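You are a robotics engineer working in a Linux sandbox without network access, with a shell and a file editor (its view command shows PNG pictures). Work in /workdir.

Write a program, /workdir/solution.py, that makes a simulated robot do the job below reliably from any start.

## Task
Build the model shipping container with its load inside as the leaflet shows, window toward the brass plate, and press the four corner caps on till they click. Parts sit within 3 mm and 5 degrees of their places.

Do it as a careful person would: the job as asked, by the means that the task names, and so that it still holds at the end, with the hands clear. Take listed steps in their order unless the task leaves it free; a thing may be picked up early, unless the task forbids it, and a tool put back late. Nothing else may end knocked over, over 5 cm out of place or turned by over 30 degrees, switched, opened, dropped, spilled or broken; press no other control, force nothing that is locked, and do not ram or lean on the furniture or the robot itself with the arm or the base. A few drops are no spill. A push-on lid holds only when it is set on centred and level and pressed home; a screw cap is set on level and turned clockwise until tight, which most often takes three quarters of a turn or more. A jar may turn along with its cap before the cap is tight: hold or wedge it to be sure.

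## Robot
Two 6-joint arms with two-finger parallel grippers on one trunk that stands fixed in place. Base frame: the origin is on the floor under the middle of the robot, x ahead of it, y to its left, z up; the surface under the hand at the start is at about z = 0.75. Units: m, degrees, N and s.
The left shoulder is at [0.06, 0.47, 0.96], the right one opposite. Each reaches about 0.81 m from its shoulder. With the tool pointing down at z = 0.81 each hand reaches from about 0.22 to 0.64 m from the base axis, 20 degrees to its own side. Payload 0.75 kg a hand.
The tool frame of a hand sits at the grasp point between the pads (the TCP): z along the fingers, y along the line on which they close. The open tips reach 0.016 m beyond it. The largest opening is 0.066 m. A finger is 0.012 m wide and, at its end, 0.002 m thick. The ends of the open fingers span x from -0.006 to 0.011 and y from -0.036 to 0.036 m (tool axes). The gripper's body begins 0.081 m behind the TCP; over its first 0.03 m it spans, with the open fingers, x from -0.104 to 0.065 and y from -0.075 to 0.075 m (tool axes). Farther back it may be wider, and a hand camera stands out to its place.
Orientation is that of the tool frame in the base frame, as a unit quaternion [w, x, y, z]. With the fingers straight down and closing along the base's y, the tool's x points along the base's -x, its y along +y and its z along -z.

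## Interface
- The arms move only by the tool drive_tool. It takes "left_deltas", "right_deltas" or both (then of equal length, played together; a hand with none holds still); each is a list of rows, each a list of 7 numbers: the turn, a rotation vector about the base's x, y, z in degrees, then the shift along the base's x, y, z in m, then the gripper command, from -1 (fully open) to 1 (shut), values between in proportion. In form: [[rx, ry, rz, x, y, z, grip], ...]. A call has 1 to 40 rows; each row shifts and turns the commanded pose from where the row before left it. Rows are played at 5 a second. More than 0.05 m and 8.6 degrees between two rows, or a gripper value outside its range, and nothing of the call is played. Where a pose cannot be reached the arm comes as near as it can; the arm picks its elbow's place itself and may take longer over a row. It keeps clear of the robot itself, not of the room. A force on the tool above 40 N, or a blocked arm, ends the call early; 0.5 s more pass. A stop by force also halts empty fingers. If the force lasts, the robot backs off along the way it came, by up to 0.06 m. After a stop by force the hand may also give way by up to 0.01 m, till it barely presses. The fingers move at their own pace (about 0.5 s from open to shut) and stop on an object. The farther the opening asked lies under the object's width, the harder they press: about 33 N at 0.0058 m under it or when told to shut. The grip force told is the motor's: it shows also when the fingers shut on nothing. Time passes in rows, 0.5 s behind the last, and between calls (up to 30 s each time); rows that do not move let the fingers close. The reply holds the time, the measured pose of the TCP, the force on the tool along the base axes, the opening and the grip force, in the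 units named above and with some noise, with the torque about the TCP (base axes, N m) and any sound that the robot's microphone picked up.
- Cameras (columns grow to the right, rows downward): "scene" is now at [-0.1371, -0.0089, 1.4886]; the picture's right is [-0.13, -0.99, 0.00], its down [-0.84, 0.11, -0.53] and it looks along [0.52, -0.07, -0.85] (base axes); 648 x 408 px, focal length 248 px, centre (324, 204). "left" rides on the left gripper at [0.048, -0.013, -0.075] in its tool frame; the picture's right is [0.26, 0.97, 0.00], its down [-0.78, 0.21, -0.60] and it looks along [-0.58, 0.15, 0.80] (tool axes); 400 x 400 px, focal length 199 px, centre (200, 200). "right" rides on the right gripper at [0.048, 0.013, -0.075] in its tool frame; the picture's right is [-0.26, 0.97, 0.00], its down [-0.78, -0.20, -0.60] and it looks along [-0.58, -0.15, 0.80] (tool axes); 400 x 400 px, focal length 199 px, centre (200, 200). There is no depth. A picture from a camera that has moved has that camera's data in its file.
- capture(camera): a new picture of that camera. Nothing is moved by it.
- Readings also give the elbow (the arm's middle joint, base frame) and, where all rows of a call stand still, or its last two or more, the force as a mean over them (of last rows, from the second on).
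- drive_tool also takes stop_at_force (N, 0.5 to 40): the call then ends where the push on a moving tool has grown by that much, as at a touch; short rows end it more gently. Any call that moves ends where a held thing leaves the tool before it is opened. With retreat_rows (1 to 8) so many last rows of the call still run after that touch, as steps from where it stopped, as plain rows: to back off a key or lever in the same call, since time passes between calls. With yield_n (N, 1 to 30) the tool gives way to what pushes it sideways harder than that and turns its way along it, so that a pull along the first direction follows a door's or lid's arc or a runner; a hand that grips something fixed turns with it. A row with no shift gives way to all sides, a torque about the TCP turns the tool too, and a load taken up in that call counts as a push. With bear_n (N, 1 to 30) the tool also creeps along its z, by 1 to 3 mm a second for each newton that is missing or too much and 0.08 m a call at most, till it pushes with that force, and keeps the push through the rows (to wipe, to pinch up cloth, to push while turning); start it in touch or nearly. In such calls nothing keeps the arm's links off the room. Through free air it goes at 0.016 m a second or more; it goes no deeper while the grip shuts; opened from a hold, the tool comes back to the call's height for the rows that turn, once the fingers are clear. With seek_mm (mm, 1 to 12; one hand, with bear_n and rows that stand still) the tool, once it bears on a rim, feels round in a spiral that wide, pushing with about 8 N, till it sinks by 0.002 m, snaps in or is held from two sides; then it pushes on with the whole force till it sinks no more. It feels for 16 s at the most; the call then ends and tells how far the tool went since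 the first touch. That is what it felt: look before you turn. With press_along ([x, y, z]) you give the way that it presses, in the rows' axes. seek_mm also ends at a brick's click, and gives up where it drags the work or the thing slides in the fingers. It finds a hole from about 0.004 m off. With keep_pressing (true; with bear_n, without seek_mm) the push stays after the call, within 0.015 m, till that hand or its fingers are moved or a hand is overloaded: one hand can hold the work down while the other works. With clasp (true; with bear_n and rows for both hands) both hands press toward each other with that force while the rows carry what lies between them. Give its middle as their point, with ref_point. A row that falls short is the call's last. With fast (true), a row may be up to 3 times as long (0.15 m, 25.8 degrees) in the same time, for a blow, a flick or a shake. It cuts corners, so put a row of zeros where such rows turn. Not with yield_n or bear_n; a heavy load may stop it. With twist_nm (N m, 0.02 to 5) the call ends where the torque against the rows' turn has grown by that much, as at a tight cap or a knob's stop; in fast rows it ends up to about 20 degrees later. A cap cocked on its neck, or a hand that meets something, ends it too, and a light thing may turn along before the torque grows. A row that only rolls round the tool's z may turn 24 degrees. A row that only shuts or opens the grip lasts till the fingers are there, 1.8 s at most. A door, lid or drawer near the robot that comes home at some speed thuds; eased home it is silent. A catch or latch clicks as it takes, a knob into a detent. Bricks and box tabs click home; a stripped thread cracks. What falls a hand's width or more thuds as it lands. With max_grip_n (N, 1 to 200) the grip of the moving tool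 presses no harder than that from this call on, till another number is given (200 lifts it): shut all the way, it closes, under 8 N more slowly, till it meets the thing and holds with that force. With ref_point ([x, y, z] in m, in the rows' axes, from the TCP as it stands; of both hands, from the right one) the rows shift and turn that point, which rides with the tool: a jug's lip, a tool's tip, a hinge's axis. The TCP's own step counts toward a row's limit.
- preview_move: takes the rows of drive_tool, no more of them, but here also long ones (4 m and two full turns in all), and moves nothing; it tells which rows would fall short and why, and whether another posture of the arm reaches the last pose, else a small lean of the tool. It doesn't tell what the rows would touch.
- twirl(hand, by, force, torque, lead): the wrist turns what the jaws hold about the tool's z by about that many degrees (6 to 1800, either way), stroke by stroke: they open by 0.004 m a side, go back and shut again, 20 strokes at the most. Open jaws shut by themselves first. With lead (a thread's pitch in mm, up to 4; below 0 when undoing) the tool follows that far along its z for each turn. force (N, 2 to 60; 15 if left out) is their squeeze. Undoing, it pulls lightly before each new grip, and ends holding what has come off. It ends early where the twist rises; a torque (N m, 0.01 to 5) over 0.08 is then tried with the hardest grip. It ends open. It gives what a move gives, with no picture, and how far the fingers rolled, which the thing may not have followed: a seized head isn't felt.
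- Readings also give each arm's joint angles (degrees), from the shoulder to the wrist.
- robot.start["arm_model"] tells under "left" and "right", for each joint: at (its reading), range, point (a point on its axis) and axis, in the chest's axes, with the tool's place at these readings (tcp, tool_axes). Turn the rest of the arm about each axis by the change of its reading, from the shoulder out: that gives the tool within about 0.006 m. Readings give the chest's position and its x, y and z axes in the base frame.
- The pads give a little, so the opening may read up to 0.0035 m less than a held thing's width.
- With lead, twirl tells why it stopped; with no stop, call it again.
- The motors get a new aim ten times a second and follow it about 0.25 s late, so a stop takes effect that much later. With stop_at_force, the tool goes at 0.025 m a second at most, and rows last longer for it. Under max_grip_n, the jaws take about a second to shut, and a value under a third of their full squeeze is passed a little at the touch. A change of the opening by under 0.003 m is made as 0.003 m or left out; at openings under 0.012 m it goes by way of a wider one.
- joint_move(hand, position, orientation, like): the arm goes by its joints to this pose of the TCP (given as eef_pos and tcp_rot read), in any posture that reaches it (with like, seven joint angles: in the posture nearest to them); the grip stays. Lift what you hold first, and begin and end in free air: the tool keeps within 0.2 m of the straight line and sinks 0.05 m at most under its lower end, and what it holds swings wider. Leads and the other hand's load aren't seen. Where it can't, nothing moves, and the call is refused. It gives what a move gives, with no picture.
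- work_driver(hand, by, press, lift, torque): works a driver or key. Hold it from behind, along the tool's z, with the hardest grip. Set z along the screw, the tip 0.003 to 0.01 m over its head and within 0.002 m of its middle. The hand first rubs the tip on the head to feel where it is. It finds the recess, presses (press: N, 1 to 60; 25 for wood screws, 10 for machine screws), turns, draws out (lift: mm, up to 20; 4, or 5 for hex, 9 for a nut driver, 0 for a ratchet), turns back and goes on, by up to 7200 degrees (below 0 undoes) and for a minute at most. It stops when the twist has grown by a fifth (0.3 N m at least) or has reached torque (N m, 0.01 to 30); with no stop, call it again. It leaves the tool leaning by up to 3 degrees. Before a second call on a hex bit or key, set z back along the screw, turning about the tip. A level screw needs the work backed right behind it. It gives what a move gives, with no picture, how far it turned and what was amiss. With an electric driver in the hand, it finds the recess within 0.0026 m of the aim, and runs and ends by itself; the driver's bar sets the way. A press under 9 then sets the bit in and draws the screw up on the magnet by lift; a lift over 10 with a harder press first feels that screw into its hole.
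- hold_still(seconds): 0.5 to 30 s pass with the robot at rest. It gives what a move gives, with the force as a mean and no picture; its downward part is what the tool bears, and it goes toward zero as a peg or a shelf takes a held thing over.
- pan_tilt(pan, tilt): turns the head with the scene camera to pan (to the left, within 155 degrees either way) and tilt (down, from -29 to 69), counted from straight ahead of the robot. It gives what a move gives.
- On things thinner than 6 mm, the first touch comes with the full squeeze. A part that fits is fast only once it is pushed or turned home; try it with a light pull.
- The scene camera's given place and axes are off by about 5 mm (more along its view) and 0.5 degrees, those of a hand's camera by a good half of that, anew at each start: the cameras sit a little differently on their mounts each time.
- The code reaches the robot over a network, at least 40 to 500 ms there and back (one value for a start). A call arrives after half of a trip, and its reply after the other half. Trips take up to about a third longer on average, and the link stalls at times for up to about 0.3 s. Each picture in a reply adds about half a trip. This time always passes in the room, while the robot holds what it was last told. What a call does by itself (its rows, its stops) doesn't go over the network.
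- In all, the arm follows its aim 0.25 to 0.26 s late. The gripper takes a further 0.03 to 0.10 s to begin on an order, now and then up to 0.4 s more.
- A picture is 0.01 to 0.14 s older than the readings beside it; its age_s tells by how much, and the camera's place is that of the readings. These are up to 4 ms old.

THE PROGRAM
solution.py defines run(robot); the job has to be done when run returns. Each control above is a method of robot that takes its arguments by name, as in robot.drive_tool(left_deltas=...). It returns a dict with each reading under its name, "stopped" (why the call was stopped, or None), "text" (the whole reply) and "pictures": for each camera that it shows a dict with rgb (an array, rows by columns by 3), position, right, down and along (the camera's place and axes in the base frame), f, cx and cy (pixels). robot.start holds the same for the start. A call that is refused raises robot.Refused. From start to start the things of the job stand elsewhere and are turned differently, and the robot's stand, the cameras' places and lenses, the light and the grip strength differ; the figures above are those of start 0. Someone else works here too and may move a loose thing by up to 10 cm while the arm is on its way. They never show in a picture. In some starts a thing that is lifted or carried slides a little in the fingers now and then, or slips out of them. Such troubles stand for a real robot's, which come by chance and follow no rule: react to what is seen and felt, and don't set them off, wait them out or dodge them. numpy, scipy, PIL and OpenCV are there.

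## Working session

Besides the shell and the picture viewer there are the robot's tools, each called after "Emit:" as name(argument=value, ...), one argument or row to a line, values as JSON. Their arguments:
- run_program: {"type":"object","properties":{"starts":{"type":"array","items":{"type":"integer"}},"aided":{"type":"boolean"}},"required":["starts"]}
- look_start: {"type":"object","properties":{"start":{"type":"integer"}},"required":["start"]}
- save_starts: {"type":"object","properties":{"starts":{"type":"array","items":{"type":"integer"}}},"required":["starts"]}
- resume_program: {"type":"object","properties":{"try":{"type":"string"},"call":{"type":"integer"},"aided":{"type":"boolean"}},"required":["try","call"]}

Start 0 reads:
clock: 0.0
left_eef_pos: [0.3244, 0.1406, 1.0381]
left_tcp_rot: [-0.005, 0.002, 1.0, 0.007]
left_contact_force: [-0.4, 0.3, 0.3]
left_moment: [-0.02, 0.0, 0.01]
left_gripper_width: 0.066
left_finger_force: 0.0
left_joint angles: [51.3, 13.0, 0.0, 77.1, 0.0, 90.9, 51.1]
left_elbow: [0.1392, 0.3719, 1.239]
right_eef_pos: [0.3162, -0.1575, 1.0891]
right_tcp_rot: [-0.004, -0.001, 1.0, -0.006]
right_contact_force: [0.4, 0.1, 0.6]
right_moment: [-0.04, 0.03, 0.01]
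right_gripper_width: 0.066
right_finger_force: 0.1
right_joint angles: [50.7, 10.0, 0.0, 71.6, -0.1, 99.3, 50.5]
right_elbow: [0.13, -0.3838, 1.2451]
chest position: [-0.0001, 0.0, 0.96]
chest axes: [[1.0, -0.0002, 0.0], [0.0002, 1.0, 0.0], [0.0, 0.0, 1.0]]
head pan, tilt: [-7.2, 58.3]
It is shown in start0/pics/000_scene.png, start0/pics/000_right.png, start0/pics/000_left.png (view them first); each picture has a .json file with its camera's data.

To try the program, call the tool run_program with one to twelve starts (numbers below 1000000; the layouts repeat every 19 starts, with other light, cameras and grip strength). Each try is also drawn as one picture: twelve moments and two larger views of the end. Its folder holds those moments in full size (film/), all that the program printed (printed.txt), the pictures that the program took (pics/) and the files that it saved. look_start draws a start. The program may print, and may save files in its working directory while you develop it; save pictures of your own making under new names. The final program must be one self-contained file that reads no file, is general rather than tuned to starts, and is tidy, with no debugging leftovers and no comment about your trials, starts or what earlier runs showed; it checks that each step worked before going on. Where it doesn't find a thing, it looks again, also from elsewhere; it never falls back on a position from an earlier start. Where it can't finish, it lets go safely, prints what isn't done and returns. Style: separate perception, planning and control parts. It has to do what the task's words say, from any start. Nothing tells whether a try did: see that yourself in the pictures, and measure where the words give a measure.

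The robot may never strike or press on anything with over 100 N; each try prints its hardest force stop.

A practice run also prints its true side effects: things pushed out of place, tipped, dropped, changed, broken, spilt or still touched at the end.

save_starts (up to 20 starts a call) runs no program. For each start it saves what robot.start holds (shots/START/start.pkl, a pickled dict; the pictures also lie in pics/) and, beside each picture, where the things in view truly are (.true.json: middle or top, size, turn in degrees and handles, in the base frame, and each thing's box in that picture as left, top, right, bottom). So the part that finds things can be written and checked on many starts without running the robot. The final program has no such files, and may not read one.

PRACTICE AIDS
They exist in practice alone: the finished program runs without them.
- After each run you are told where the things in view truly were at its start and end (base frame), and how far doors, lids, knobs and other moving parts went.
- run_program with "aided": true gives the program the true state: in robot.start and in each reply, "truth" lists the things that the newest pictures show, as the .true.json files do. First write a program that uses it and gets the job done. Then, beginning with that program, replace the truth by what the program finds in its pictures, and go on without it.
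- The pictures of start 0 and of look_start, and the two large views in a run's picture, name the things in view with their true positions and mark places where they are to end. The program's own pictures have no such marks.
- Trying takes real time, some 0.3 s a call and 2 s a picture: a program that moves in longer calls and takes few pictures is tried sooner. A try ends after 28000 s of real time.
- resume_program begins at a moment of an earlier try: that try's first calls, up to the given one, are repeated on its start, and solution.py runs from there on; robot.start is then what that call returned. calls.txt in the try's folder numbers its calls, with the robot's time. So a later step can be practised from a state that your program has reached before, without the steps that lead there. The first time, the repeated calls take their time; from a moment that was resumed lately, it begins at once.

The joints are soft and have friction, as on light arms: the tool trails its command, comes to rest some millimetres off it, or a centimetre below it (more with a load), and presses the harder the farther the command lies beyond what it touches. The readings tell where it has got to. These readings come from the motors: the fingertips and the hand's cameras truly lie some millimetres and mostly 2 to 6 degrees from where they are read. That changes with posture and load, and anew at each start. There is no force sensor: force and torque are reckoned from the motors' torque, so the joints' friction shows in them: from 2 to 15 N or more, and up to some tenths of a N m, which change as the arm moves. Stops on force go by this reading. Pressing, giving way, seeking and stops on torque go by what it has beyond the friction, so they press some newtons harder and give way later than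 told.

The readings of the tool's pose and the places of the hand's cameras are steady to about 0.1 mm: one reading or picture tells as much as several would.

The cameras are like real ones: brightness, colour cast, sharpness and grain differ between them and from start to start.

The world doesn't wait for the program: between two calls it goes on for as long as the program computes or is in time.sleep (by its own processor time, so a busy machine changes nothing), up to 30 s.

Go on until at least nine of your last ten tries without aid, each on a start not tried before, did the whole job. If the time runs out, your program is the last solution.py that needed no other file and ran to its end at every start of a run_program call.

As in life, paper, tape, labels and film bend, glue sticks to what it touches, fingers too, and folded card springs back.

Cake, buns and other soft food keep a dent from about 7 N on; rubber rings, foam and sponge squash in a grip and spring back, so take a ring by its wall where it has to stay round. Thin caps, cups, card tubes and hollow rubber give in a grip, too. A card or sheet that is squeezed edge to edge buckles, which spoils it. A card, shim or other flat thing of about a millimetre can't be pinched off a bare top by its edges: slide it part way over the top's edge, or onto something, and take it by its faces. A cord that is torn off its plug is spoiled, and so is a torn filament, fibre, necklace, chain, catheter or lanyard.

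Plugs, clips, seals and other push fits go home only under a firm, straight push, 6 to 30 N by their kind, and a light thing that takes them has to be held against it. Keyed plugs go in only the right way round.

```bash
cd /workdir; ls -laR . | head -60; cat start0/pics/*.json; nproc; python3 -V
```

```text
.:
total 16
drwxr-xr-x  4 agent agent 4096 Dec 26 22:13 .
drwxr-xr-x 22 root  root  4096 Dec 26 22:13 ..
drwxr-xr-x  2 agent agent 4096 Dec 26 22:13 pics
drwxr-xr-x  3 agent agent 4096 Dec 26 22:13 start0

./pics:
total 8
drwxr-xr-x 2 agent agent 4096 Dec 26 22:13 .
drwxr-xr-x 4 agent agent 4096 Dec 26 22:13 ..

./start0:
total 12
drwxr-xr-x 3 agent agent 4096 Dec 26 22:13 .
drwxr-xr-x 4 agent agent 4096 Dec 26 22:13 ..
drwxr-xr-x 2 agent agent 4096 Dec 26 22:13 pics

./start0/pics:
total 828
drwxr-xr-x 2 agent agent   4096 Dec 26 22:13 .
drwxr-xr-x 3 agent agent   4096 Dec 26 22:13 ..
-rw-r--r-- 1 agent agent    195 Jan  1  1970 000_left.json
-rw-r--r-- 1 agent agent 206638 Jan  1  1970 000_left.png
-rw-r--r-- 1 agent agent    200 Jan  1  1970 000_right.json
-rw-r--r-- 1 agent agent 225301 Jan  1  1970 000_right.png
-rw-r--r-- 1 agent agent    200 Jan  1  1970 000_scene.json
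-rw-r--r-- 1 agent agent 388762 Jan  1  1970 000_scene.png
{"position": [0.276, 0.1266, 1.113], "right": [-0.252, 0.9676, 0.0164], "down": [0.7829, 0.1939, 0.5912], "along": [0.5688, 0.1619, -0.8064], "f": 199.0, "cx": 200.0, "cy": 200.0, "age_s": 0.026}{"position": [0.2682, -0.1436, 1.1637], "right": [0.254, 0.9671, -0.0145], "down": [0.7812, -0.1963, 0.5926], "along": [0.5703, -0.1617, -0.8053], "f": 199.0, "cx": 200.0, "cy": 200.0, "age_s": 0.031}{"position": [-0.1371, -0.0089, 1.4886], "right": [-0.1263, -0.992, 0.0], "down": [-0.8436, 0.1074, -0.5261], "along": [0.5219, -0.0664, -0.8504], "f": 247.5, "cx": 324.0, "cy": 204.0, "age_s": 0.044}2
Python 3.13.15
```

View /workdir/start0/pics/000_scene.png

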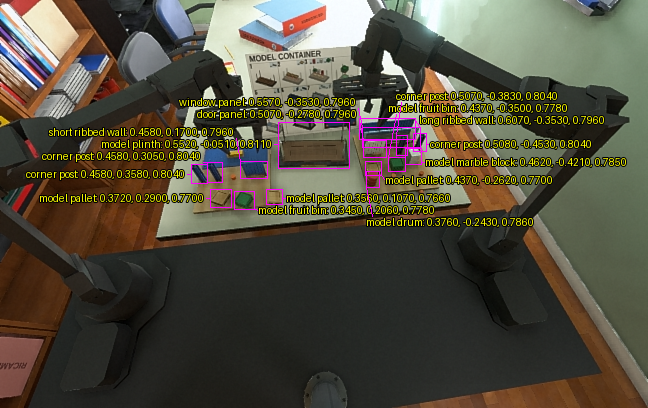

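View /workdir/start0/pics/000_right.png

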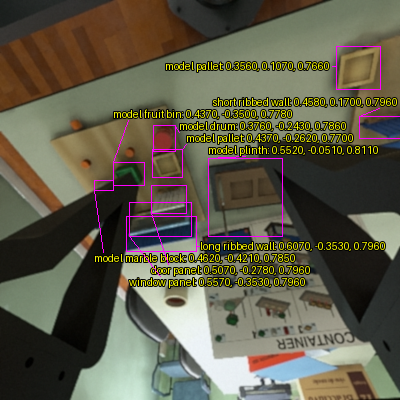

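View /workdir/start0/pics/000_left.png

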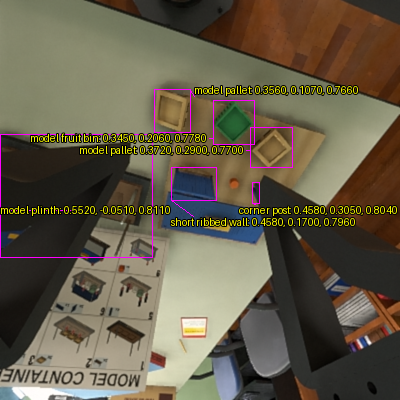

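Emit:
save_starts(
  starts=[0,1,2,3,4,5,6,7,8,9,10,11,12,13,14,15,16,17,18],
)

```text
shots/0: start.pkl, pics/000_scene.true.json, pics/000_right.true.json, pics/000_left.true.json
shots/1: start.pkl, pics/000_scene.true.json, pics/000_right.true.json, pics/000_left.true.json
shots/2: start.pkl, pics/000_scene.true.json, pics/000_right.true.json, pics/000_left.true.json
shots/3: start.pkl, pics/000_scene.true.json, pics/000_right.true.json, pics/000_left.true.json
shots/4: start.pkl, pics/000_scene.true.json, pics/000_right.true.json, pics/000_left.true.json
shots/5: start.pkl, pics/000_scene.true.json, pics/000_right.true.json, pics/000_left.true.json
shots/6: start.pkl, pics/000_scene.true.json, pics/000_right.true.json, pics/000_left.true.json
shots/7: start.pkl, pics/000_scene.true.json, pics/000_right.true.json, pics/000_left.true.json
shots/8: start.pkl, pics/000_scene.true.json, pics/000_right.true.json, pics/000_left.true.json
shots/9: start.pkl, pics/000_scene.true.json, pics/000_right.true.json, pics/000_left.true.json
shots/10: start.pkl, pics/000_scene.true.json, pics/000_right.true.json, pics/000_left.true.json
shots/11: start.pkl, pics/000_scene.true.json, pics/000_right.true.json, pics/000_left.true.json
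shots/12: start.pkl, pics/000_scene.true.json, pics/000_right.true.json, pics/000_left.true.json
shots/13: start.pkl, pics/000_scene.true.json, pics/000_right.true.json, pics/000_left.true.json
shots/14: start.pkl, pics/000_scene.true.json, pics/000_right.true.json, pics/000_left.true.json
shots/15: start.pkl, pics/000_scene.true.json, pics/000_right.true.json, pics/000_left.true.json
shots/16: start.pkl, pics/000_scene.true.json, pics/000_right.true.json, pics/000_left.true.json
shots/17: start.pkl, pics/000_scene.true.json, pics/000_right.true.json, pics/000_left.true.json
shots/18: start.pkl, pics/000_scene.true.json, pics/000_right.true.json, pics/000_left.true.json
```

Emit:
look_start(
  start=1,
)

```text
clock: 0.0
left_eef_pos: [0.3358, 0.1074, 1.0159]
left_tcp_rot: [-0.005, 0.002, 1.0, 0.007]
left_contact_force: [-0.1, 0.9, -0.2]
left_moment: [0.0, 0.01, 0.0]
left_gripper_width: 0.0661
left_finger_force: 0.0
left_joint angles: [52.7, 20.1, 0.0, 70.9, 0.0, 89.9, 52.5]
left_elbow: [0.1561, 0.3429, 1.2209]
right_eef_pos: [0.323, -0.1421, 1.027]
right_tcp_rot: [-0.004, -0.002, 1.0, -0.005]
right_contact_force: [-0.5, 0.9, 0.3]
right_moment: [-0.02, 0.0, 0.03]
right_gripper_width: 0.0661
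right_finger_force: 0.1
right_joint angles: [51.2, 12.6, 0.0, 80.0, 0.1, 88.3, 50.9]
right_elbow: [0.1369, -0.3741, 1.24]
chest position: [-0.0, -0.0, 0.96]
chest axes: [[1.0, 0.0, 0.0], [0.0, 1.0, 0.0], [0.0, 0.0, 1.0]]
head pan, tilt: [-10.7, 45.2]
pictures: runs/002_start1/pics/000_scene.png, runs/002_start1/pics/000_right.png, runs/002_start1/pics/000_left.png
```

```bash
cd /workdir; cat shots/0/pics/000_scene.true.json; echo; cat shots/0/pics/000_left.true.json; echo; python3 -c "
import pickle
s=pickle.load(open('shots/0/start.pkl','rb'))
for k,v in s.items():
    if k!='pictures': print(k,':',v)
print({k:{a:(b.shape if hasattr(b,'shape') else b) for a,b in v.items()} for k,v in s['pictures'].items()})
"; pip list 2>/dev/null; free -g
```

```text
{"time_s": 0.0, "things": [{"name": "model plinth", "centre": [0.552, -0.051, 0.811], "size": [0.27, 0.132, 0.122], "yaw": -96.0, "tilt": 0, "foot_top_z": [0.75, 0.872], "box": [278, 122, 349, 168]}, {"name": "model pallet", "centre": [0.372, 0.29, 0.77], "size": [0.05, 0.05, 0.016], "yaw": -28.0, "tilt": 0, "foot_top_z": [0.762, 0.778], "box": [210, 189, 231, 207]}, {"name": "model pallet", "centre": [0.356, 0.107, 0.766], "size": [0.05, 0.05, 0.016], "yaw": 1.0, "tilt": 19, "foot_top_z": [0.75, 0.782], "box": [266, 189, 282, 204]}, {"name": "model pallet", "centre": [0.437, -0.262, 0.77], "size": [0.05, 0.05, 0.016], "yaw": -90.0, "tilt": 0, "foot_top_z": [0.762, 0.778], "box": [365, 161, 381, 175]}, {"name": "model fruit bin", "centre": [0.345, 0.206, 0.778], "size": [0.044, 0.044, 0.033], "yaw": -118.0, "tilt": 0, "foot_top_z": [0.762, 0.795], "box": [234, 191, 254, 209]}, {"name": "model fruit bin", "centre": [0.437, -0.35, 0.778], "size": [0.044, 0.044, 0.033], "yaw": -90.0, "tilt": 0, "foot_top_z": [0.762, 0.795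], "box": [388, 157, 405, 171]}, {"name": "model marble block", "centre": [0.462, -0.421, 0.785], "size": [0.036, 0.036, 0.046], "yaw": -88.0, "tilt": 0, "foot_top_z": [0.762, 0.808], "box": [405, 148, 421, 164]}, {"name": "model drum", "centre": [0.376, -0.243, 0.786], "size": [0.036, 0.036, 0.048], "yaw": -4.0, "tilt": 0, "foot_top_z": [0.762, 0.81], "box": [366, 171, 379, 187]}, {"name": "corner post", "centre": [0.458, 0.358, 0.804], "size": [0.018, 0.018, 0.085], "yaw": -90.0, "tilt": 0, "foot_top_z": [0.762, 0.847], "box": [191, 164, 207, 183]}, {"name": "corner post", "centre": [0.508, -0.453, 0.804], "size": [0.018, 0.018, 0.085], "yaw": -90.0, "tilt": 0, "foot_top_z": [0.762, 0.847], "box": [413, 133, 426, 151]}, {"name": "corner post", "centre": [0.458, 0.305, 0.804], "size": [0.018, 0.018, 0.085], "yaw": -90.0, "tilt": 0, "foot_top_z": [0.762, 0.847], "box": [207, 162, 222, 182]}, {"name": "corner post", "centre": [0.507, -0.383, 0.804], "size": [0.018, 0.018, 0.085], "yaw": -90.0, "tilt": 0, "foot_top_z": [0.762, 0.847], "box": [396, 135, 407, 155]}, {"name": "long ribbed wall", "centre": [0.607, -0.353, 0.796], "size": [0.215, 0.004, 0.084], "yaw": -90.0, "tilt": 0, "foot_top_z": [0.754, 0.838], "box": [359, 118, 415, 139]}, {"name": "short ribbed wall", "centre": [0.458, 0.17, 0.796], "size": [0.075, 0.004, 0.084], "yaw": -90.0, "tilt": 0, "foot_top_z": [0.754, 0.838], "box": [240, 161, 267, 178]}, {"name": "door panel", "centre": [0.507, -0.278, 0.796], "size": [0.075, 0.004, 0.084], "yaw": -90.0, "tilt": 0, "foot_top_z": [0.754, 0.838], "box": [363, 140, 386, 157]}, {"name": "window panel", "centre": [0.557, -0.353, 0.796], "size": [0.215, 0.004, 0.084], "yaw": -90.0, "tilt": 0, "foot_top_z": [0.754, 0.838], "box": [362, 127, 420, 147]}]}
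{"time_s": 0.0, "things": [{"name": "model plinth", "centre": [0.552, -0.051, 0.811], "size": [0.27, 0.132, 0.122], "yaw": -96.0, "tilt": 0, "foot_top_z": [0.75, 0.872], "box": [0, 134, 152, 257]}, {"name": "model pallet", "centre": [0.372, 0.29, 0.77], "size": [0.05, 0.05, 0.016], "yaw": -28.0, "tilt": 0, "foot_top_z": [0.762, 0.778], "box": [250, 127, 292, 167]}, {"name": "model pallet", "centre": [0.356, 0.107, 0.766], "size": [0.05, 0.05, 0.016], "yaw": 1.0, "tilt": 19, "foot_top_z": [0.75, 0.782], "box": [154, 89, 190, 132]}, {"name": "model pallet", "centre": [0.437, -0.262, 0.77], "size": [0.05, 0.05, 0.016], "yaw": -90.0, "tilt": 0, "foot_top_z": [0.762, 0.778]}, {"name": "model fruit bin", "centre": [0.345, 0.206, 0.778], "size": [0.044, 0.044, 0.033], "yaw": -118.0, "tilt": 0, "foot_top_z": [0.762, 0.795], "box": [213, 100, 254, 144]}, {"name": "model fruit bin", "centre": [0.437, -0.35, 0.778], "size": [0.044, 0.044, 0.033], "yaw": -90.0, "tilt": 0, "foot_top_z": [0.762, 0.795]}, {"name": "model marble block", "centre": [0.462, -0.421, 0.785], "size": [0.036, 0.036, 0.046], "yaw": -88.0, "tilt": 0, "foot_top_z": [0.762, 0.808]}, {"name": "model drum", "centre": [0.376, -0.243, 0.786], "size": [0.036, 0.036, 0.048], "yaw": -4.0, "tilt": 0, "foot_top_z": [0.762, 0.81]}, {"name": "corner post", "centre": [0.458, 0.358, 0.804], "size": [0.018, 0.018, 0.085], "yaw": -90.0, "tilt": 0, "foot_top_z": [0.762, 0.847]}, {"name": "corner post", "centre": [0.508, -0.453, 0.804], "size": [0.018, 0.018, 0.085], "yaw": -90.0, "tilt": 0, "foot_top_z": [0.762, 0.847]}, {"name": "corner post", "centre": [0.458, 0.305, 0.804], "size": [0.018, 0.018, 0.085], "yaw": -90.0, "tilt": 0, "foot_top_z": [0.762, 0.847], "box": [252, 182, 259, 203]}, {"name": "corner post", "centre": [0.507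, -0.383, 0.804], "size": [0.018, 0.018, 0.085], "yaw": -90.0, "tilt": 0, "foot_top_z": [0.762, 0.847]}, {"name": "long ribbed wall", "centre": [0.607, -0.353, 0.796], "size": [0.215, 0.004, 0.084], "yaw": -90.0, "tilt": 0, "foot_top_z": [0.754, 0.838]}, {"name": "short ribbed wall", "centre": [0.458, 0.17, 0.796], "size": [0.075, 0.004, 0.084], "yaw": -90.0, "tilt": 0, "foot_top_z": [0.754, 0.838], "box": [171, 167, 216, 200]}, {"name": "door panel", "centre": [0.507, -0.278, 0.796], "size": [0.075, 0.004, 0.084], "yaw": -90.0, "tilt": 0, "foot_top_z": [0.754, 0.838]}, {"name": "window panel", "centre": [0.557, -0.353, 0.796], "size": [0.215, 0.004, 0.084], "yaw": -90.0, "tilt": 0, "foot_top_z": [0.754, 0.838]}]}
stopped : None
text : clock: 0.0
left_eef_pos: [0.3244, 0.1406, 1.0381]
left_tcp_rot: [-0.005, 0.002, 1.0, 0.007]
left_contact_force: [-0.4, 0.3, 0.3]
left_moment: [-0.02, 0.0, 0.01]
left_gripper_width: 0.066
left_finger_force: 0.0
left_joint angles: [51.3, 13.0, 0.0, 77.1, 0.0, 90.9, 51.1]
left_elbow: [0.1392, 0.3719, 1.239]
right_eef_pos: [0.3162, -0.1575, 1.0891]
right_tcp_rot: [-0.004, -0.001, 1.0, -0.006]
right_contact_force: [0.4, 0.1, 0.6]
right_moment: [-0.04, 0.03, 0.01]
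right_gripper_width: 0.066
right_finger_force: 0.1
right_joint angles: [50.7, 10.0, 0.0, 71.6, -0.1, 99.3, 50.5]
right_elbow: [0.13, -0.3838, 1.2451]
chest position: [-0.0001, 0.0, 0.96]
chest axes: [[1.0, -0.0002, 0.0], [0.0002, 1.0, 0.0], [0.0, 0.0, 1.0]]
head pan, tilt: [-7.2, 58.3]
clock : 0.0
left_eef_pos : [0.3244, 0.1406, 1.0381]
left_tcp_rot : [-0.005, 0.002, 1.0, 0.007]
left_contact_force : [-0.4, 0.3, 0.3]
left_moment : [-0.02, 0.0, 0.01]
left_gripper_width : 0.066
left_finger_force : 0.0
left_joint angles : [51.3, 13.0, 0.0, 77.1, 0.0, 90.9, 51.1]
left_elbow : [0.1392, 0.3719, 1.239]
right_eef_pos : [0.3162, -0.1575, 1.0891]
right_tcp_rot : [-0.004, -0.001, 1.0, -0.006]
right_contact_force : [0.4, 0.1, 0.6]
right_moment : [-0.04, 0.03, 0.01]
right_gripper_width : 0.066
right_finger_force : 0.1
right_joint angles : [50.7, 10.0, 0.0, 71.6, -0.1, 99.3, 50.5]
right_elbow : [0.13, -0.3838, 1.2451]
chest position : [-0.0001, 0.0, 0.96]
chest axes : [[1.0, -0.0002, 0.0], [0.0002, 1.0, 0.0], [0.0, 0.0, 1.0]]
head pan, tilt : [-7.2, 58.3]
arm_model : {'left': {'at': [51.28, 13.03, 0.0, 77.13, -0.03, 90.85, 51.05], 'range': [[-175.0, 175.0], [-104.0, 70.0], [0.0, 0.0], [2.0, 178.0], [-175.0, 175.0], [-105.0, 126.0], [-175.0, 175.0]], 'point': [[0.06, 0.47, -0.048], [0.06, 0.47, 0.0], [0.06, 0.47, 0.0], [0.1386, 0.372, 0.2789], [0.2637, 0.2159, 0.2783], [0.3263, 0.1379, 0.2781], [0.3252, 0.1394, 0.1733]], 'axis': [[0.0, 0.0, -1.0], [0.7802, 0.6256, 0.0], [0.0, 0.0, 0.0], [0.7802, 0.6256, 0.0], [-0.6256, 0.7802, 0.0027], [0.7802, 0.6256, 0.0005], [0.0106, -0.014, 0.9998]], 'slides': [False, False, False, False, False, False, False], 'tcp': [0.3242, 0.1407, 0.0783], 'tool_axes': [[-0.9999, 0.0031, 0.0098], [0.0032, 0.9999, 0.014], [-0.0098, 0.014, -0.9999]]}, 'right': {'at':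 [50.73, 9.97, 0.0, 71.64, -0.11, 99.27, 50.51], 'range': [[-175.0, 175.0], [-104.0, 70.0], [0.0, 0.0], [2.0, 178.0], [-175.0, 175.0], [-105.0, 126.0], [-175.0, 175.0]], 'point': [[0.06, -0.47, -0.0481], [0.06, -0.47, 0.0], [0.06, -0.47, 0.0], [0.13, -0.3844, 0.2852], [0.2552, -0.2312, 0.3144], [0.3178, -0.1546, 0.329], [0.317, -0.156, 0.2242]], 'axis': [[0.0, 0.0, 1.0], [-0.7742, 0.633, 0.0], [0.0, 0.0, 0.0], [-0.7742, 0.633, 0.0], [0.6262, 0.7659, 0.146], [-0.774, 0.6332, -0.0018], [-0.0083, -0.013, -0.9999]], 'slides': [False, False, False, False, False, False, False], 'tcp': [0.3163, -0.1572, 0.1292], 'tool_axes': [[-1.0, -0.0027, 0.0075], [-0.0028, 0.9999, -0.013], [-0.0075, -0.013, -0.9999]]}}
{'scene': {'position': (3,), 'right': (3,), 'down': (3,), 'along': (3,), 'f': 247.5, 'cx': 324.0, 'cy': 204.0, 'age_s': 0.044, 'rgb': (408, 648, 3)}, 'right': {'position': (3,), 'right': (3,), 'down': (3,), 'along': (3,), 'f': 199.0, 'cx': 200.0, 'cy': 200.0, 'age_s': 0.031, 'rgb': (400, 400, 3)}, 'left': {'position': (3,), 'right': (3,), 'down': (3,), 'along': (3,), 'f': 199.0, 'cx': 200.0, 'cy': 200.0, 'age_s': 0.026, 'rgb': (400, 400, 3)}}
               total        used        free      shared  buff/cache   available
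Mem:               3           0           3           0           0           3
Swap:              0           0           0
```

View /workdir/runs/002_start1/pics/000_scene.png

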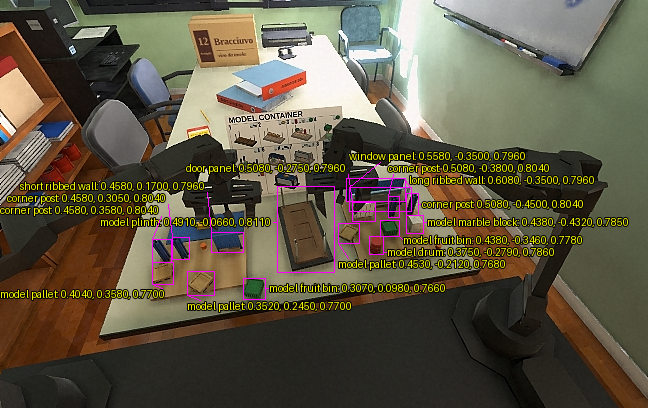

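```bash
cd /workdir; mkdir -p tmp; cat > tools.py <<'E'
import pickle, json, numpy as np, cv2
def load(s): return pickle.load(open(f'/workdir/shots/{s}/start.pkl','rb'))
def truth(s):
    out=[]
    for c in ('scene','left','right'):
        for t in json.load(open(f'/workdir/shots/{s}/pics/000_{c}.true.json'))['things']:
            if not any(o['name']==t['name'] and o['centre']==t['centre'] for o in out): out.append(t)
    return out
def save(name, rgb): cv2.imwrite(f'/workdir/tmp/{name}.png', rgb[...,::-1])
def up(im,k,inter=cv2.INTER_CUBIC): return cv2.resize(im,None,fx=k,fy=k,interpolation=inter)
E
python3 -c "
from tools import *
for s in range(19):
    st=load(s)
    print('---',s,st['head pan, tilt'],st['pictures']['scene']['position'],st['pictures']['scene']['f'],st['pictures']['left']['f'],st['pictures']['right']['f'], st['chest position'])
    for t in truth(s): print('   ',t['name'],t['centre'],t['size'],t['yaw'],t['tilt'])
" > tmp/all.txt; head -130 tmp/all.txt; grep -E "plinth|---" tmp/all.txt; cut -d'[' -f1 tmp/all.txt | grep -v -e '---' | sort | uniq -c
```

```text
--- 0 [-7.2, 58.3] [-0.1371 -0.0089  1.4886] 247.5 199.0 199.0 [-0.0001, 0.0, 0.96]
    model plinth [0.552, -0.051, 0.811] [0.27, 0.132, 0.122] -96.0 0
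    model pallet [0.372, 0.29, 0.77] [0.05, 0.05, 0.016] -28.0 0
    model pallet [0.356, 0.107, 0.766] [0.05, 0.05, 0.016] 1.0 19
    model pallet [0.437, -0.262, 0.77] [0.05, 0.05, 0.016] -90.0 0
    model fruit bin [0.345, 0.206, 0.778] [0.044, 0.044, 0.033] -118.0 0
    model fruit bin [0.437, -0.35, 0.778] [0.044, 0.044, 0.033] -90.0 0
    model marble block [0.462, -0.421, 0.785] [0.036, 0.036, 0.046] -88.0 0
    model drum [0.376, -0.243, 0.786] [0.036, 0.036, 0.048] -4.0 0
    corner post [0.458, 0.358, 0.804] [0.018, 0.018, 0.085] -90.0 0
    corner post [0.508, -0.453, 0.804] [0.018, 0.018, 0.085] -90.0 0
    corner post [0.458, 0.305, 0.804] [0.018, 0.018, 0.085] -90.0 0
    corner post [0.507, -0.383, 0.804] [0.018, 0.018, 0.085] -90.0 0
    long ribbed wall [0.607, -0.353, 0.796] [0.215, 0.004, 0.084] -90.0 0
    short ribbed wall [0.458, 0.17, 0.796] [0.075, 0.004, 0.084] -90.0 0
    door panel [0.507, -0.278, 0.796] [0.075, 0.004, 0.084] -90.0 0
    window panel [0.557, -0.353, 0.796] [0.215, 0.004, 0.084] -90.0 0
--- 1 [-10.7, 45.2] [-0.1248 -0.0156  1.5063] 283.8 199.0 199.0 [-0.0, -0.0, 0.96]
    model plinth [0.491, -0.066, 0.811] [0.27, 0.132, 0.122] 5.0 0
    model pallet [0.404, 0.358, 0.77] [0.05, 0.05, 0.016] 13.0 0
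    model pallet [0.352, 0.245, 0.77] [0.05, 0.05, 0.016] 51.0 0
    model pallet [0.453, -0.212, 0.768] [0.05, 0.05, 0.016] 40.0 17
    model fruit bin [0.307, 0.098, 0.766] [0.044, 0.044, 0.033] -20.0 0
    model fruit bin [0.438, -0.346, 0.778] [0.044, 0.044, 0.033] -90.0 0
    model marble block [0.438, -0.432, 0.785] [0.036, 0.036, 0.046] -90.0 0
    model drum [0.375, -0.279, 0.786] [0.036, 0.036, 0.048] 145.0 0
    corner post [0.458, 0.358, 0.804] [0.018, 0.018, 0.085] -90.0 0
    corner post [0.508, -0.45, 0.804] [0.018, 0.018, 0.085] -90.0 0
    corner post [0.458, 0.305, 0.804] [0.018, 0.018, 0.085] -90.0 0
    corner post [0.508, -0.38, 0.804] [0.018, 0.018, 0.085] -90.0 0
    long ribbed wall [0.608, -0.35, 0.796] [0.215, 0.004, 0.084] -90.0 0
    short ribbed wall [0.458, 0.17, 0.796] [0.075, 0.004, 0.084] -90.0 0
    door panel [0.508, -0.275, 0.796] [0.075, 0.004, 0.084] -90.0 0
    window panel [0.558, -0.35, 0.796] [0.215, 0.004, 0.084] -90.0 0
--- 2 [14.2, 55.2] [-0.1353  0.0182  1.4925] 297.3 199.0 199.0 [-0.0, -0.0001, 0.9598]
    model plinth [0.5, 0.018, 0.811] [0.27, 0.132, 0.122] 22.0 0
    model pallet [0.367, 0.463, 0.768] [0.05, 0.05, 0.016] -59.0 20
    model pallet [0.333, 0.296, 0.77] [0.05, 0.05, 0.016] -171.0 0
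    model pallet [0.425, -0.163, 0.77] [0.05, 0.05, 0.016] -78.0 0
    model fruit bin [0.558, 0.255, 0.778] [0.044, 0.044, 0.033] -175.0 0
    model fruit bin [0.438, -0.246, 0.778] [0.044, 0.044, 0.033] -90.0 0
    model marble block [0.441, -0.304, 0.785] [0.036, 0.036, 0.046] 98.0 0
    model drum [0.36, -0.158, 0.786] [0.036, 0.036, 0.048] -90.0 0
    corner post [0.425, 0.443, 0.804] [0.018, 0.018, 0.085] -83.0 0
    corner post [0.508, -0.35, 0.804] [0.018, 0.018, 0.085] -90.0 0
    corner post [0.432, 0.39, 0.804] [0.018, 0.018, 0.085] -83.0 0
    corner post [0.508, -0.28, 0.804] [0.018, 0.018, 0.085] -90.0 0
    long ribbed wall [0.608, -0.25, 0.796] [0.215, 0.004, 0.084] -90.0 0
    short ribbed wall [0.449, 0.256, 0.796] [0.075, 0.004, 0.084] -83.0 0
    door panel [0.508, -0.175, 0.796] [0.075, 0.004, 0.084] -90.0 0
    window panel [0.558, -0.25, 0.796] [0.215, 0.004, 0.084] -90.0 0
--- 3 [-16.2, 54.0] [-0.1348 -0.021   1.494 ] 312.5 199.0 199.0 [-0.0001, -0.0001, 0.9601]
    model plinth [0.462, -0.141, 0.811] [0.27, 0.132, 0.122] -85.0 0
    model pallet [0.346, 0.258, 0.77] [0.05, 0.05, 0.016] -122.0 0
    model pallet [0.328, 0.154, 0.77] [0.05, 0.05, 0.016] -90.0 0
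    model pallet [0.396, -0.346, 0.77] [0.05, 0.05, 0.016] -94.0 0
    model fruit bin [0.313, 0.085, 0.778] [0.044, 0.044, 0.033] 88.0 0
    model fruit bin [0.379, -0.422, 0.778] [0.044, 0.044, 0.033] 73.0 0
    model marble block [0.396, -0.491, 0.785] [0.036, 0.036, 0.046] 24.0 0
    model drum [0.331, -0.339, 0.786] [0.036, 0.036, 0.048] -153.0 0
    corner post [0.408, 0.258, 0.804] [0.018, 0.018, 0.085] -90.0 0
    corner post [0.452, -0.543, 0.804] [0.018, 0.018, 0.085] -94.0 0
    corner post [0.408, 0.205, 0.804] [0.018, 0.018, 0.085] -90.0 0
    corner post [0.457, -0.473, 0.804] [0.018, 0.018, 0.085] -94.0 0
    long ribbed wall [0.559, -0.451, 0.796] [0.215, 0.004, 0.084] -94.0 0
    short ribbed wall [0.408, 0.07, 0.796] [0.075, 0.004, 0.084] -90.0 0
    door panel [0.464, -0.368, 0.796] [0.075, 0.004, 0.084] -94.0 0
    window panel [0.509, -0.447, 0.796] [0.215, 0.004, 0.084] -94.0 0
--- 4 [3.3, 56.2] [-0.1343  0.0042  1.4912] 324.3 199.0 199.0 [-0.0, -0.0, 0.96]
    model plinth [0.512, -0.059, 0.811] [0.27, 0.132, 0.122] -95.0 0
    model pallet [0.413, 0.346, 0.77] [0.05, 0.05, 0.016] 84.0 0
    model pallet [0.524, 0.139, 0.77] [0.05, 0.05, 0.016] 122.0 0
    model pallet [0.438, -0.258, 0.77] [0.05, 0.05, 0.016] -90.0 0
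    model fruit bin [0.345, 0.151, 0.778] [0.044, 0.044, 0.033] -77.0 0
    model fruit bin [0.438, -0.346, 0.778] [0.044, 0.044, 0.033] -90.0 0
    model marble block [0.438, -0.432, 0.785] [0.036, 0.036, 0.046] -90.0 0
    model drum [0.279, -0.245, 0.768] [0.036, 0.036, 0.048] -87.0 90
    corner post [0.463, 0.358, 0.804] [0.018, 0.018, 0.085] -94.0 0
    corner post [0.508, -0.45, 0.804] [0.018, 0.018, 0.085] -90.0 0
    corner post [0.46, 0.306, 0.804] [0.018, 0.018, 0.085] -94.0 0
    corner post [0.508, -0.38, 0.804] [0.018, 0.018, 0.085] -90.0 0
    long ribbed wall [0.608, -0.35, 0.796] [0.215, 0.004, 0.084] -90.0 0
    short ribbed wall [0.451, 0.171, 0.796] [0.075, 0.004, 0.084] -94.0 0
    door panel [0.508, -0.275, 0.796] [0.075, 0.004, 0.084] -90.0 0
    window panel [0.558, -0.35, 0.796] [0.215, 0.004, 0.084] -90.0 0
--- 5 [-5.0, 61.8] [-0.141  -0.0058  1.4844] 262.2 199.0 199.0 [-0.0, 0.0, 0.96]
    model plinth [0.443, -0.156, 0.811] [0.27, 0.132, 0.122] -19.0 0
    model pallet [0.309, 0.227, 0.77] [0.05, 0.05, 0.016] 147.0 0
    model pallet [0.287, 0.124, 0.77] [0.05, 0.05, 0.016] 173.0 0
    model pallet [0.414, -0.377, 0.77] [0.05, 0.05, 0.016] -100.0 0
    model fruit bin [0.361, 0.022, 0.778] [0.044, 0.044, 0.033] 27.0 0
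    model fruit bin [0.395, -0.449, 0.778] [0.044, 0.044, 0.033] -89.0 0
    model marble block [0.417, -0.557, 0.785] [0.036, 0.036, 0.046] -143.0 0
    model drum [0.242, -0.334, 0.768] [0.036, 0.036, 0.048] -91.0 90
    corner post [0.421, 0.239, 0.804] [0.018, 0.018, 0.085] -93.0 0
    corner post [0.467, -0.551, 0.804] [0.018, 0.018, 0.085] -89.0 0
    corner post [0.418, 0.186, 0.804] [0.018, 0.018, 0.085] -93.0 0
    corner post [0.466, -0.481, 0.804] [0.018, 0.018, 0.085] -89.0 0
    long ribbed wall [0.565, -0.45, 0.796] [0.215, 0.004, 0.084] -89.0 0
    short ribbed wall [0.41, 0.051, 0.796] [0.075, 0.004, 0.084] -93.0 0
    door panel [0.464, -0.376, 0.796] [0.075, 0.004, 0.084] -89.0 0
    window panel [0.515, -0.451, 0.796] [0.215, 0.004, 0.084] -89.0 0
--- 6 [1.3, 47.1] [-0.125   0.0019  1.5036] 265.4 199.0 199.0 [-0.0001, -0.0001, 0.9599]
    model plinth [0.464, -0.118, 0.811] [0.27, 0.132, 0.122] 2.0 0
    model pallet [0.322, 0.263, 0.77] [0.05, 0.05, 0.016] 52.0 0
    model pallet [0.329, 0.168, 0.77] [0.05, 0.05, 0.016] -76.0 0
    model pallet [0.367, -0.31, 0.766] [0.05, 0.05, 0.016] -89.0 21
    model fruit bin [0.309, 0.074, 0.778] [0.044, 0.044, 0.033] -177.0 0
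    model fruit bin [0.406, -0.423, 0.778] [0.044, 0.044, 0.033] -163.0 0
    model marble block [0.388, -0.532, 0.785] [0.036, 0.036, 0.046] -90.0 0
    model drum [0.282, -0.344, 0.786] [0.036, 0.036, 0.048] -157.0 0
    corner post [0.419, 0.254, 0.804] [0.018, 0.018, 0.085] -90.0 0
    corner post [0.458, -0.55, 0.804] [0.018, 0.018, 0.085] -90.0 0
    corner post [0.42, 0.201, 0.804] [0.018, 0.018, 0.085] -90.0 0
    corner post [0.458, -0.48, 0.804] [0.018, 0.018, 0.085] -90.0 0
    long ribbed wall [0.558, -0.45, 0.796] [0.215, 0.004, 0.084] -90.0 0
    short ribbed wall [0.42, 0.066, 0.796] [0.075, 0.004, 0.084] -90.0 0
    door panel [0.458, -0.375, 0.796] [0.075, 0.004, 0.084] -90.0 0
    window panel [0.508, -0.45, 0.796] [0.215, 0.004, 0.084] -90.0 0
--- 7 [-4.3, 43.9] [-0.1225 -0.0063  1.5081] 276.8 199.0 199.0 [-0.0, -0.0001, 0.96]
    model plinth [0.491, -0.009, 0.811] [0.27, 0.132, 0.122] -4.0 0
    model pallet [0.34, 0.338, 0.767] [0.05, 0.05, 0.016] -99.0 22
    model pallet [0.404, 0.218, 0.77] [0.05, 0.05, 0.016] -76.0 0
    model pallet [0.438, -0.258, 0.77] [0.05, 0.05, 0.016] -90.0 0
    model fruit bin [0.311, 0.133, 0.772] [0.044, 0.044, 0.033] 66.0 27
    model fruit bin [0.438, -0.346, 0.778] [0.044, 0.044, 0.033] -90.0 0
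    model marble block [0.442, -0.408, 0.785] [0.036, 0.036, 0.046] 113.0 0
    model drum [0.278, -0.279, 0.768] [0.036, 0.036, 0.048] 87.0 90
    corner post [0.479, 0.35, 0.804] [0.018, 0.018, 0.085] -95.0 0
    corner post [0.508, -0.45, 0.804] [0.018, 0.018, 0.085] -90.0 0
--- 0 [-7.2, 58.3] [-0.1371 -0.0089  1.4886] 247.5 199.0 199.0 [-0.0001, 0.0, 0.96]
    model plinth [0.552, -0.051, 0.811] [0.27, 0.132, 0.122] -96.0 0
--- 1 [-10.7, 45.2] [-0.1248 -0.0156  1.5063] 283.8 199.0 199.0 [-0.0, -0.0, 0.96]
    model plinth [0.491, -0.066, 0.811] [0.27, 0.132, 0.122] 5.0 0
--- 2 [14.2, 55.2] [-0.1353  0.0182  1.4925] 297.3 199.0 199.0 [-0.0, -0.0001, 0.9598]
    model plinth [0.5, 0.018, 0.811] [0.27, 0.132, 0.122] 22.0 0
--- 3 [-16.2, 54.0] [-0.1348 -0.021   1.494 ] 312.5 199.0 199.0 [-0.0001, -0.0001, 0.9601]
    model plinth [0.462, -0.141, 0.811] [0.27, 0.132, 0.122] -85.0 0
--- 4 [3.3, 56.2] [-0.1343  0.0042  1.4912] 324.3 199.0 199.0 [-0.0, -0.0, 0.96]
    model plinth [0.512, -0.059, 0.811] [0.27, 0.132, 0.122] -95.0 0
--- 5 [-5.0, 61.8] [-0.141  -0.0058  1.4844] 262.2 199.0 199.0 [-0.0, 0.0, 0.96]
    model plinth [0.443, -0.156, 0.811] [0.27, 0.132, 0.122] -19.0 0
--- 6 [1.3, 47.1] [-0.125   0.0019  1.5036] 265.4 199.0 199.0 [-0.0001, -0.0001, 0.9599]
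    model plinth [0.464, -0.118, 0.811] [0.27, 0.132, 0.122] 2.0 0
--- 7 [-4.3, 43.9] [-0.1225 -0.0063  1.5081] 276.8 199.0 199.0 [-0.0, -0.0001, 0.96]
    model plinth [0.491, -0.009, 0.811] [0.27, 0.132, 0.122] -4.0 0
--- 8 [4.4, 49.7] [-0.1276  0.0061  1.4998] 288.7 199.0 199.0 [-0.0001, -0.0001, 0.9599]
    model plinth [0.501, -0.056, 0.811] [0.27, 0.132, 0.122] 14.0 0
--- 9 [-6.3, 53.8] [-0.1321 -0.0082  1.4943] 300.3 199.0 199.0 [0.0, 0.0001, 0.96]
    model plinth [0.493, -0.15, 0.811] [0.27, 0.132, 0.122] -90.0 0
--- 10 [6.8, 59.1] [-0.138   0.0083  1.4876] 287.4 199.0 199.0 [0.0001, -0.0, 0.96]
    model plinth [0.505, 0.055, 0.811] [0.27, 0.132, 0.122] -97.0 0
--- 11 [7.5, 40.7] [-0.1205  0.0115  1.5131] 264.7 199.0 199.0 [-0.0, 0.0001, 0.9601]
    model plinth [0.526, -0.05, 0.811] [0.27, 0.132, 0.122] 57.0 0
--- 12 [-3.9, 59.6] [-0.1382 -0.0047  1.4869] 256.9 199.0 199.0 [-0.0001, -0.0002, 0.9599]
    model plinth [0.497, -0.054, 0.811] [0.27, 0.132, 0.122] -91.0 0
--- 13 [-8.7, 48.8] [-0.1275 -0.0122  1.501 ] 329.8 199.0 199.0 [-0.0001, -0.0001, 0.9599]
    model plinth [0.492, -0.058, 0.811] [0.27, 0.132, 0.122] -93.0 0
--- 14 [7.0, 52.2] [-0.1305  0.0094  1.4963] 253.1 199.0 199.0 [0.0, 0.0002, 0.9597]
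    model plinth [0.501, 0.016, 0.811] [0.27, 0.132, 0.122] 26.0 0
--- 15 [-2.5, 56.8] [-0.135  -0.0032  1.4904] 331.8 199.0 199.0 [-0.0, 0.0001, 0.96]
    model plinth [0.521, -0.049, 0.811] [0.27, 0.132, 0.122] -99.0 0
--- 16 [-10.1, 54.5] [-0.1335 -0.013   1.4933] 324.7 199.0 199.0 [0.0, 0.0001, 0.9601]
    model plinth [0.503, -0.01, 0.811] [0.27, 0.132, 0.122] -23.0 0
--- 17 [-3.1, 52.8] [-0.1307 -0.0041  1.4956] 306.2 199.0 199.0 [-0.0, 0.0001, 0.96]
    model plinth [0.508, -0.105, 0.811] [0.27, 0.132, 0.122] -83.0 0
--- 18 [2.1, 62.1] [-0.1412  0.0024  1.484 ] 254.9 199.0 199.0 [-0.0001, -0.0001, 0.9599]
    model plinth [0.455, -0.105, 0.811] [0.27, 0.132, 0.122] -97.0 0
     76     corner post 
     19     door panel 
     19     long ribbed wall 
     19     model drum 
     38     model fruit bin 
     19     model marble block 
     57     model pallet 
     19     model plinth 
     19     short ribbed wall 
     19     window panel 
```

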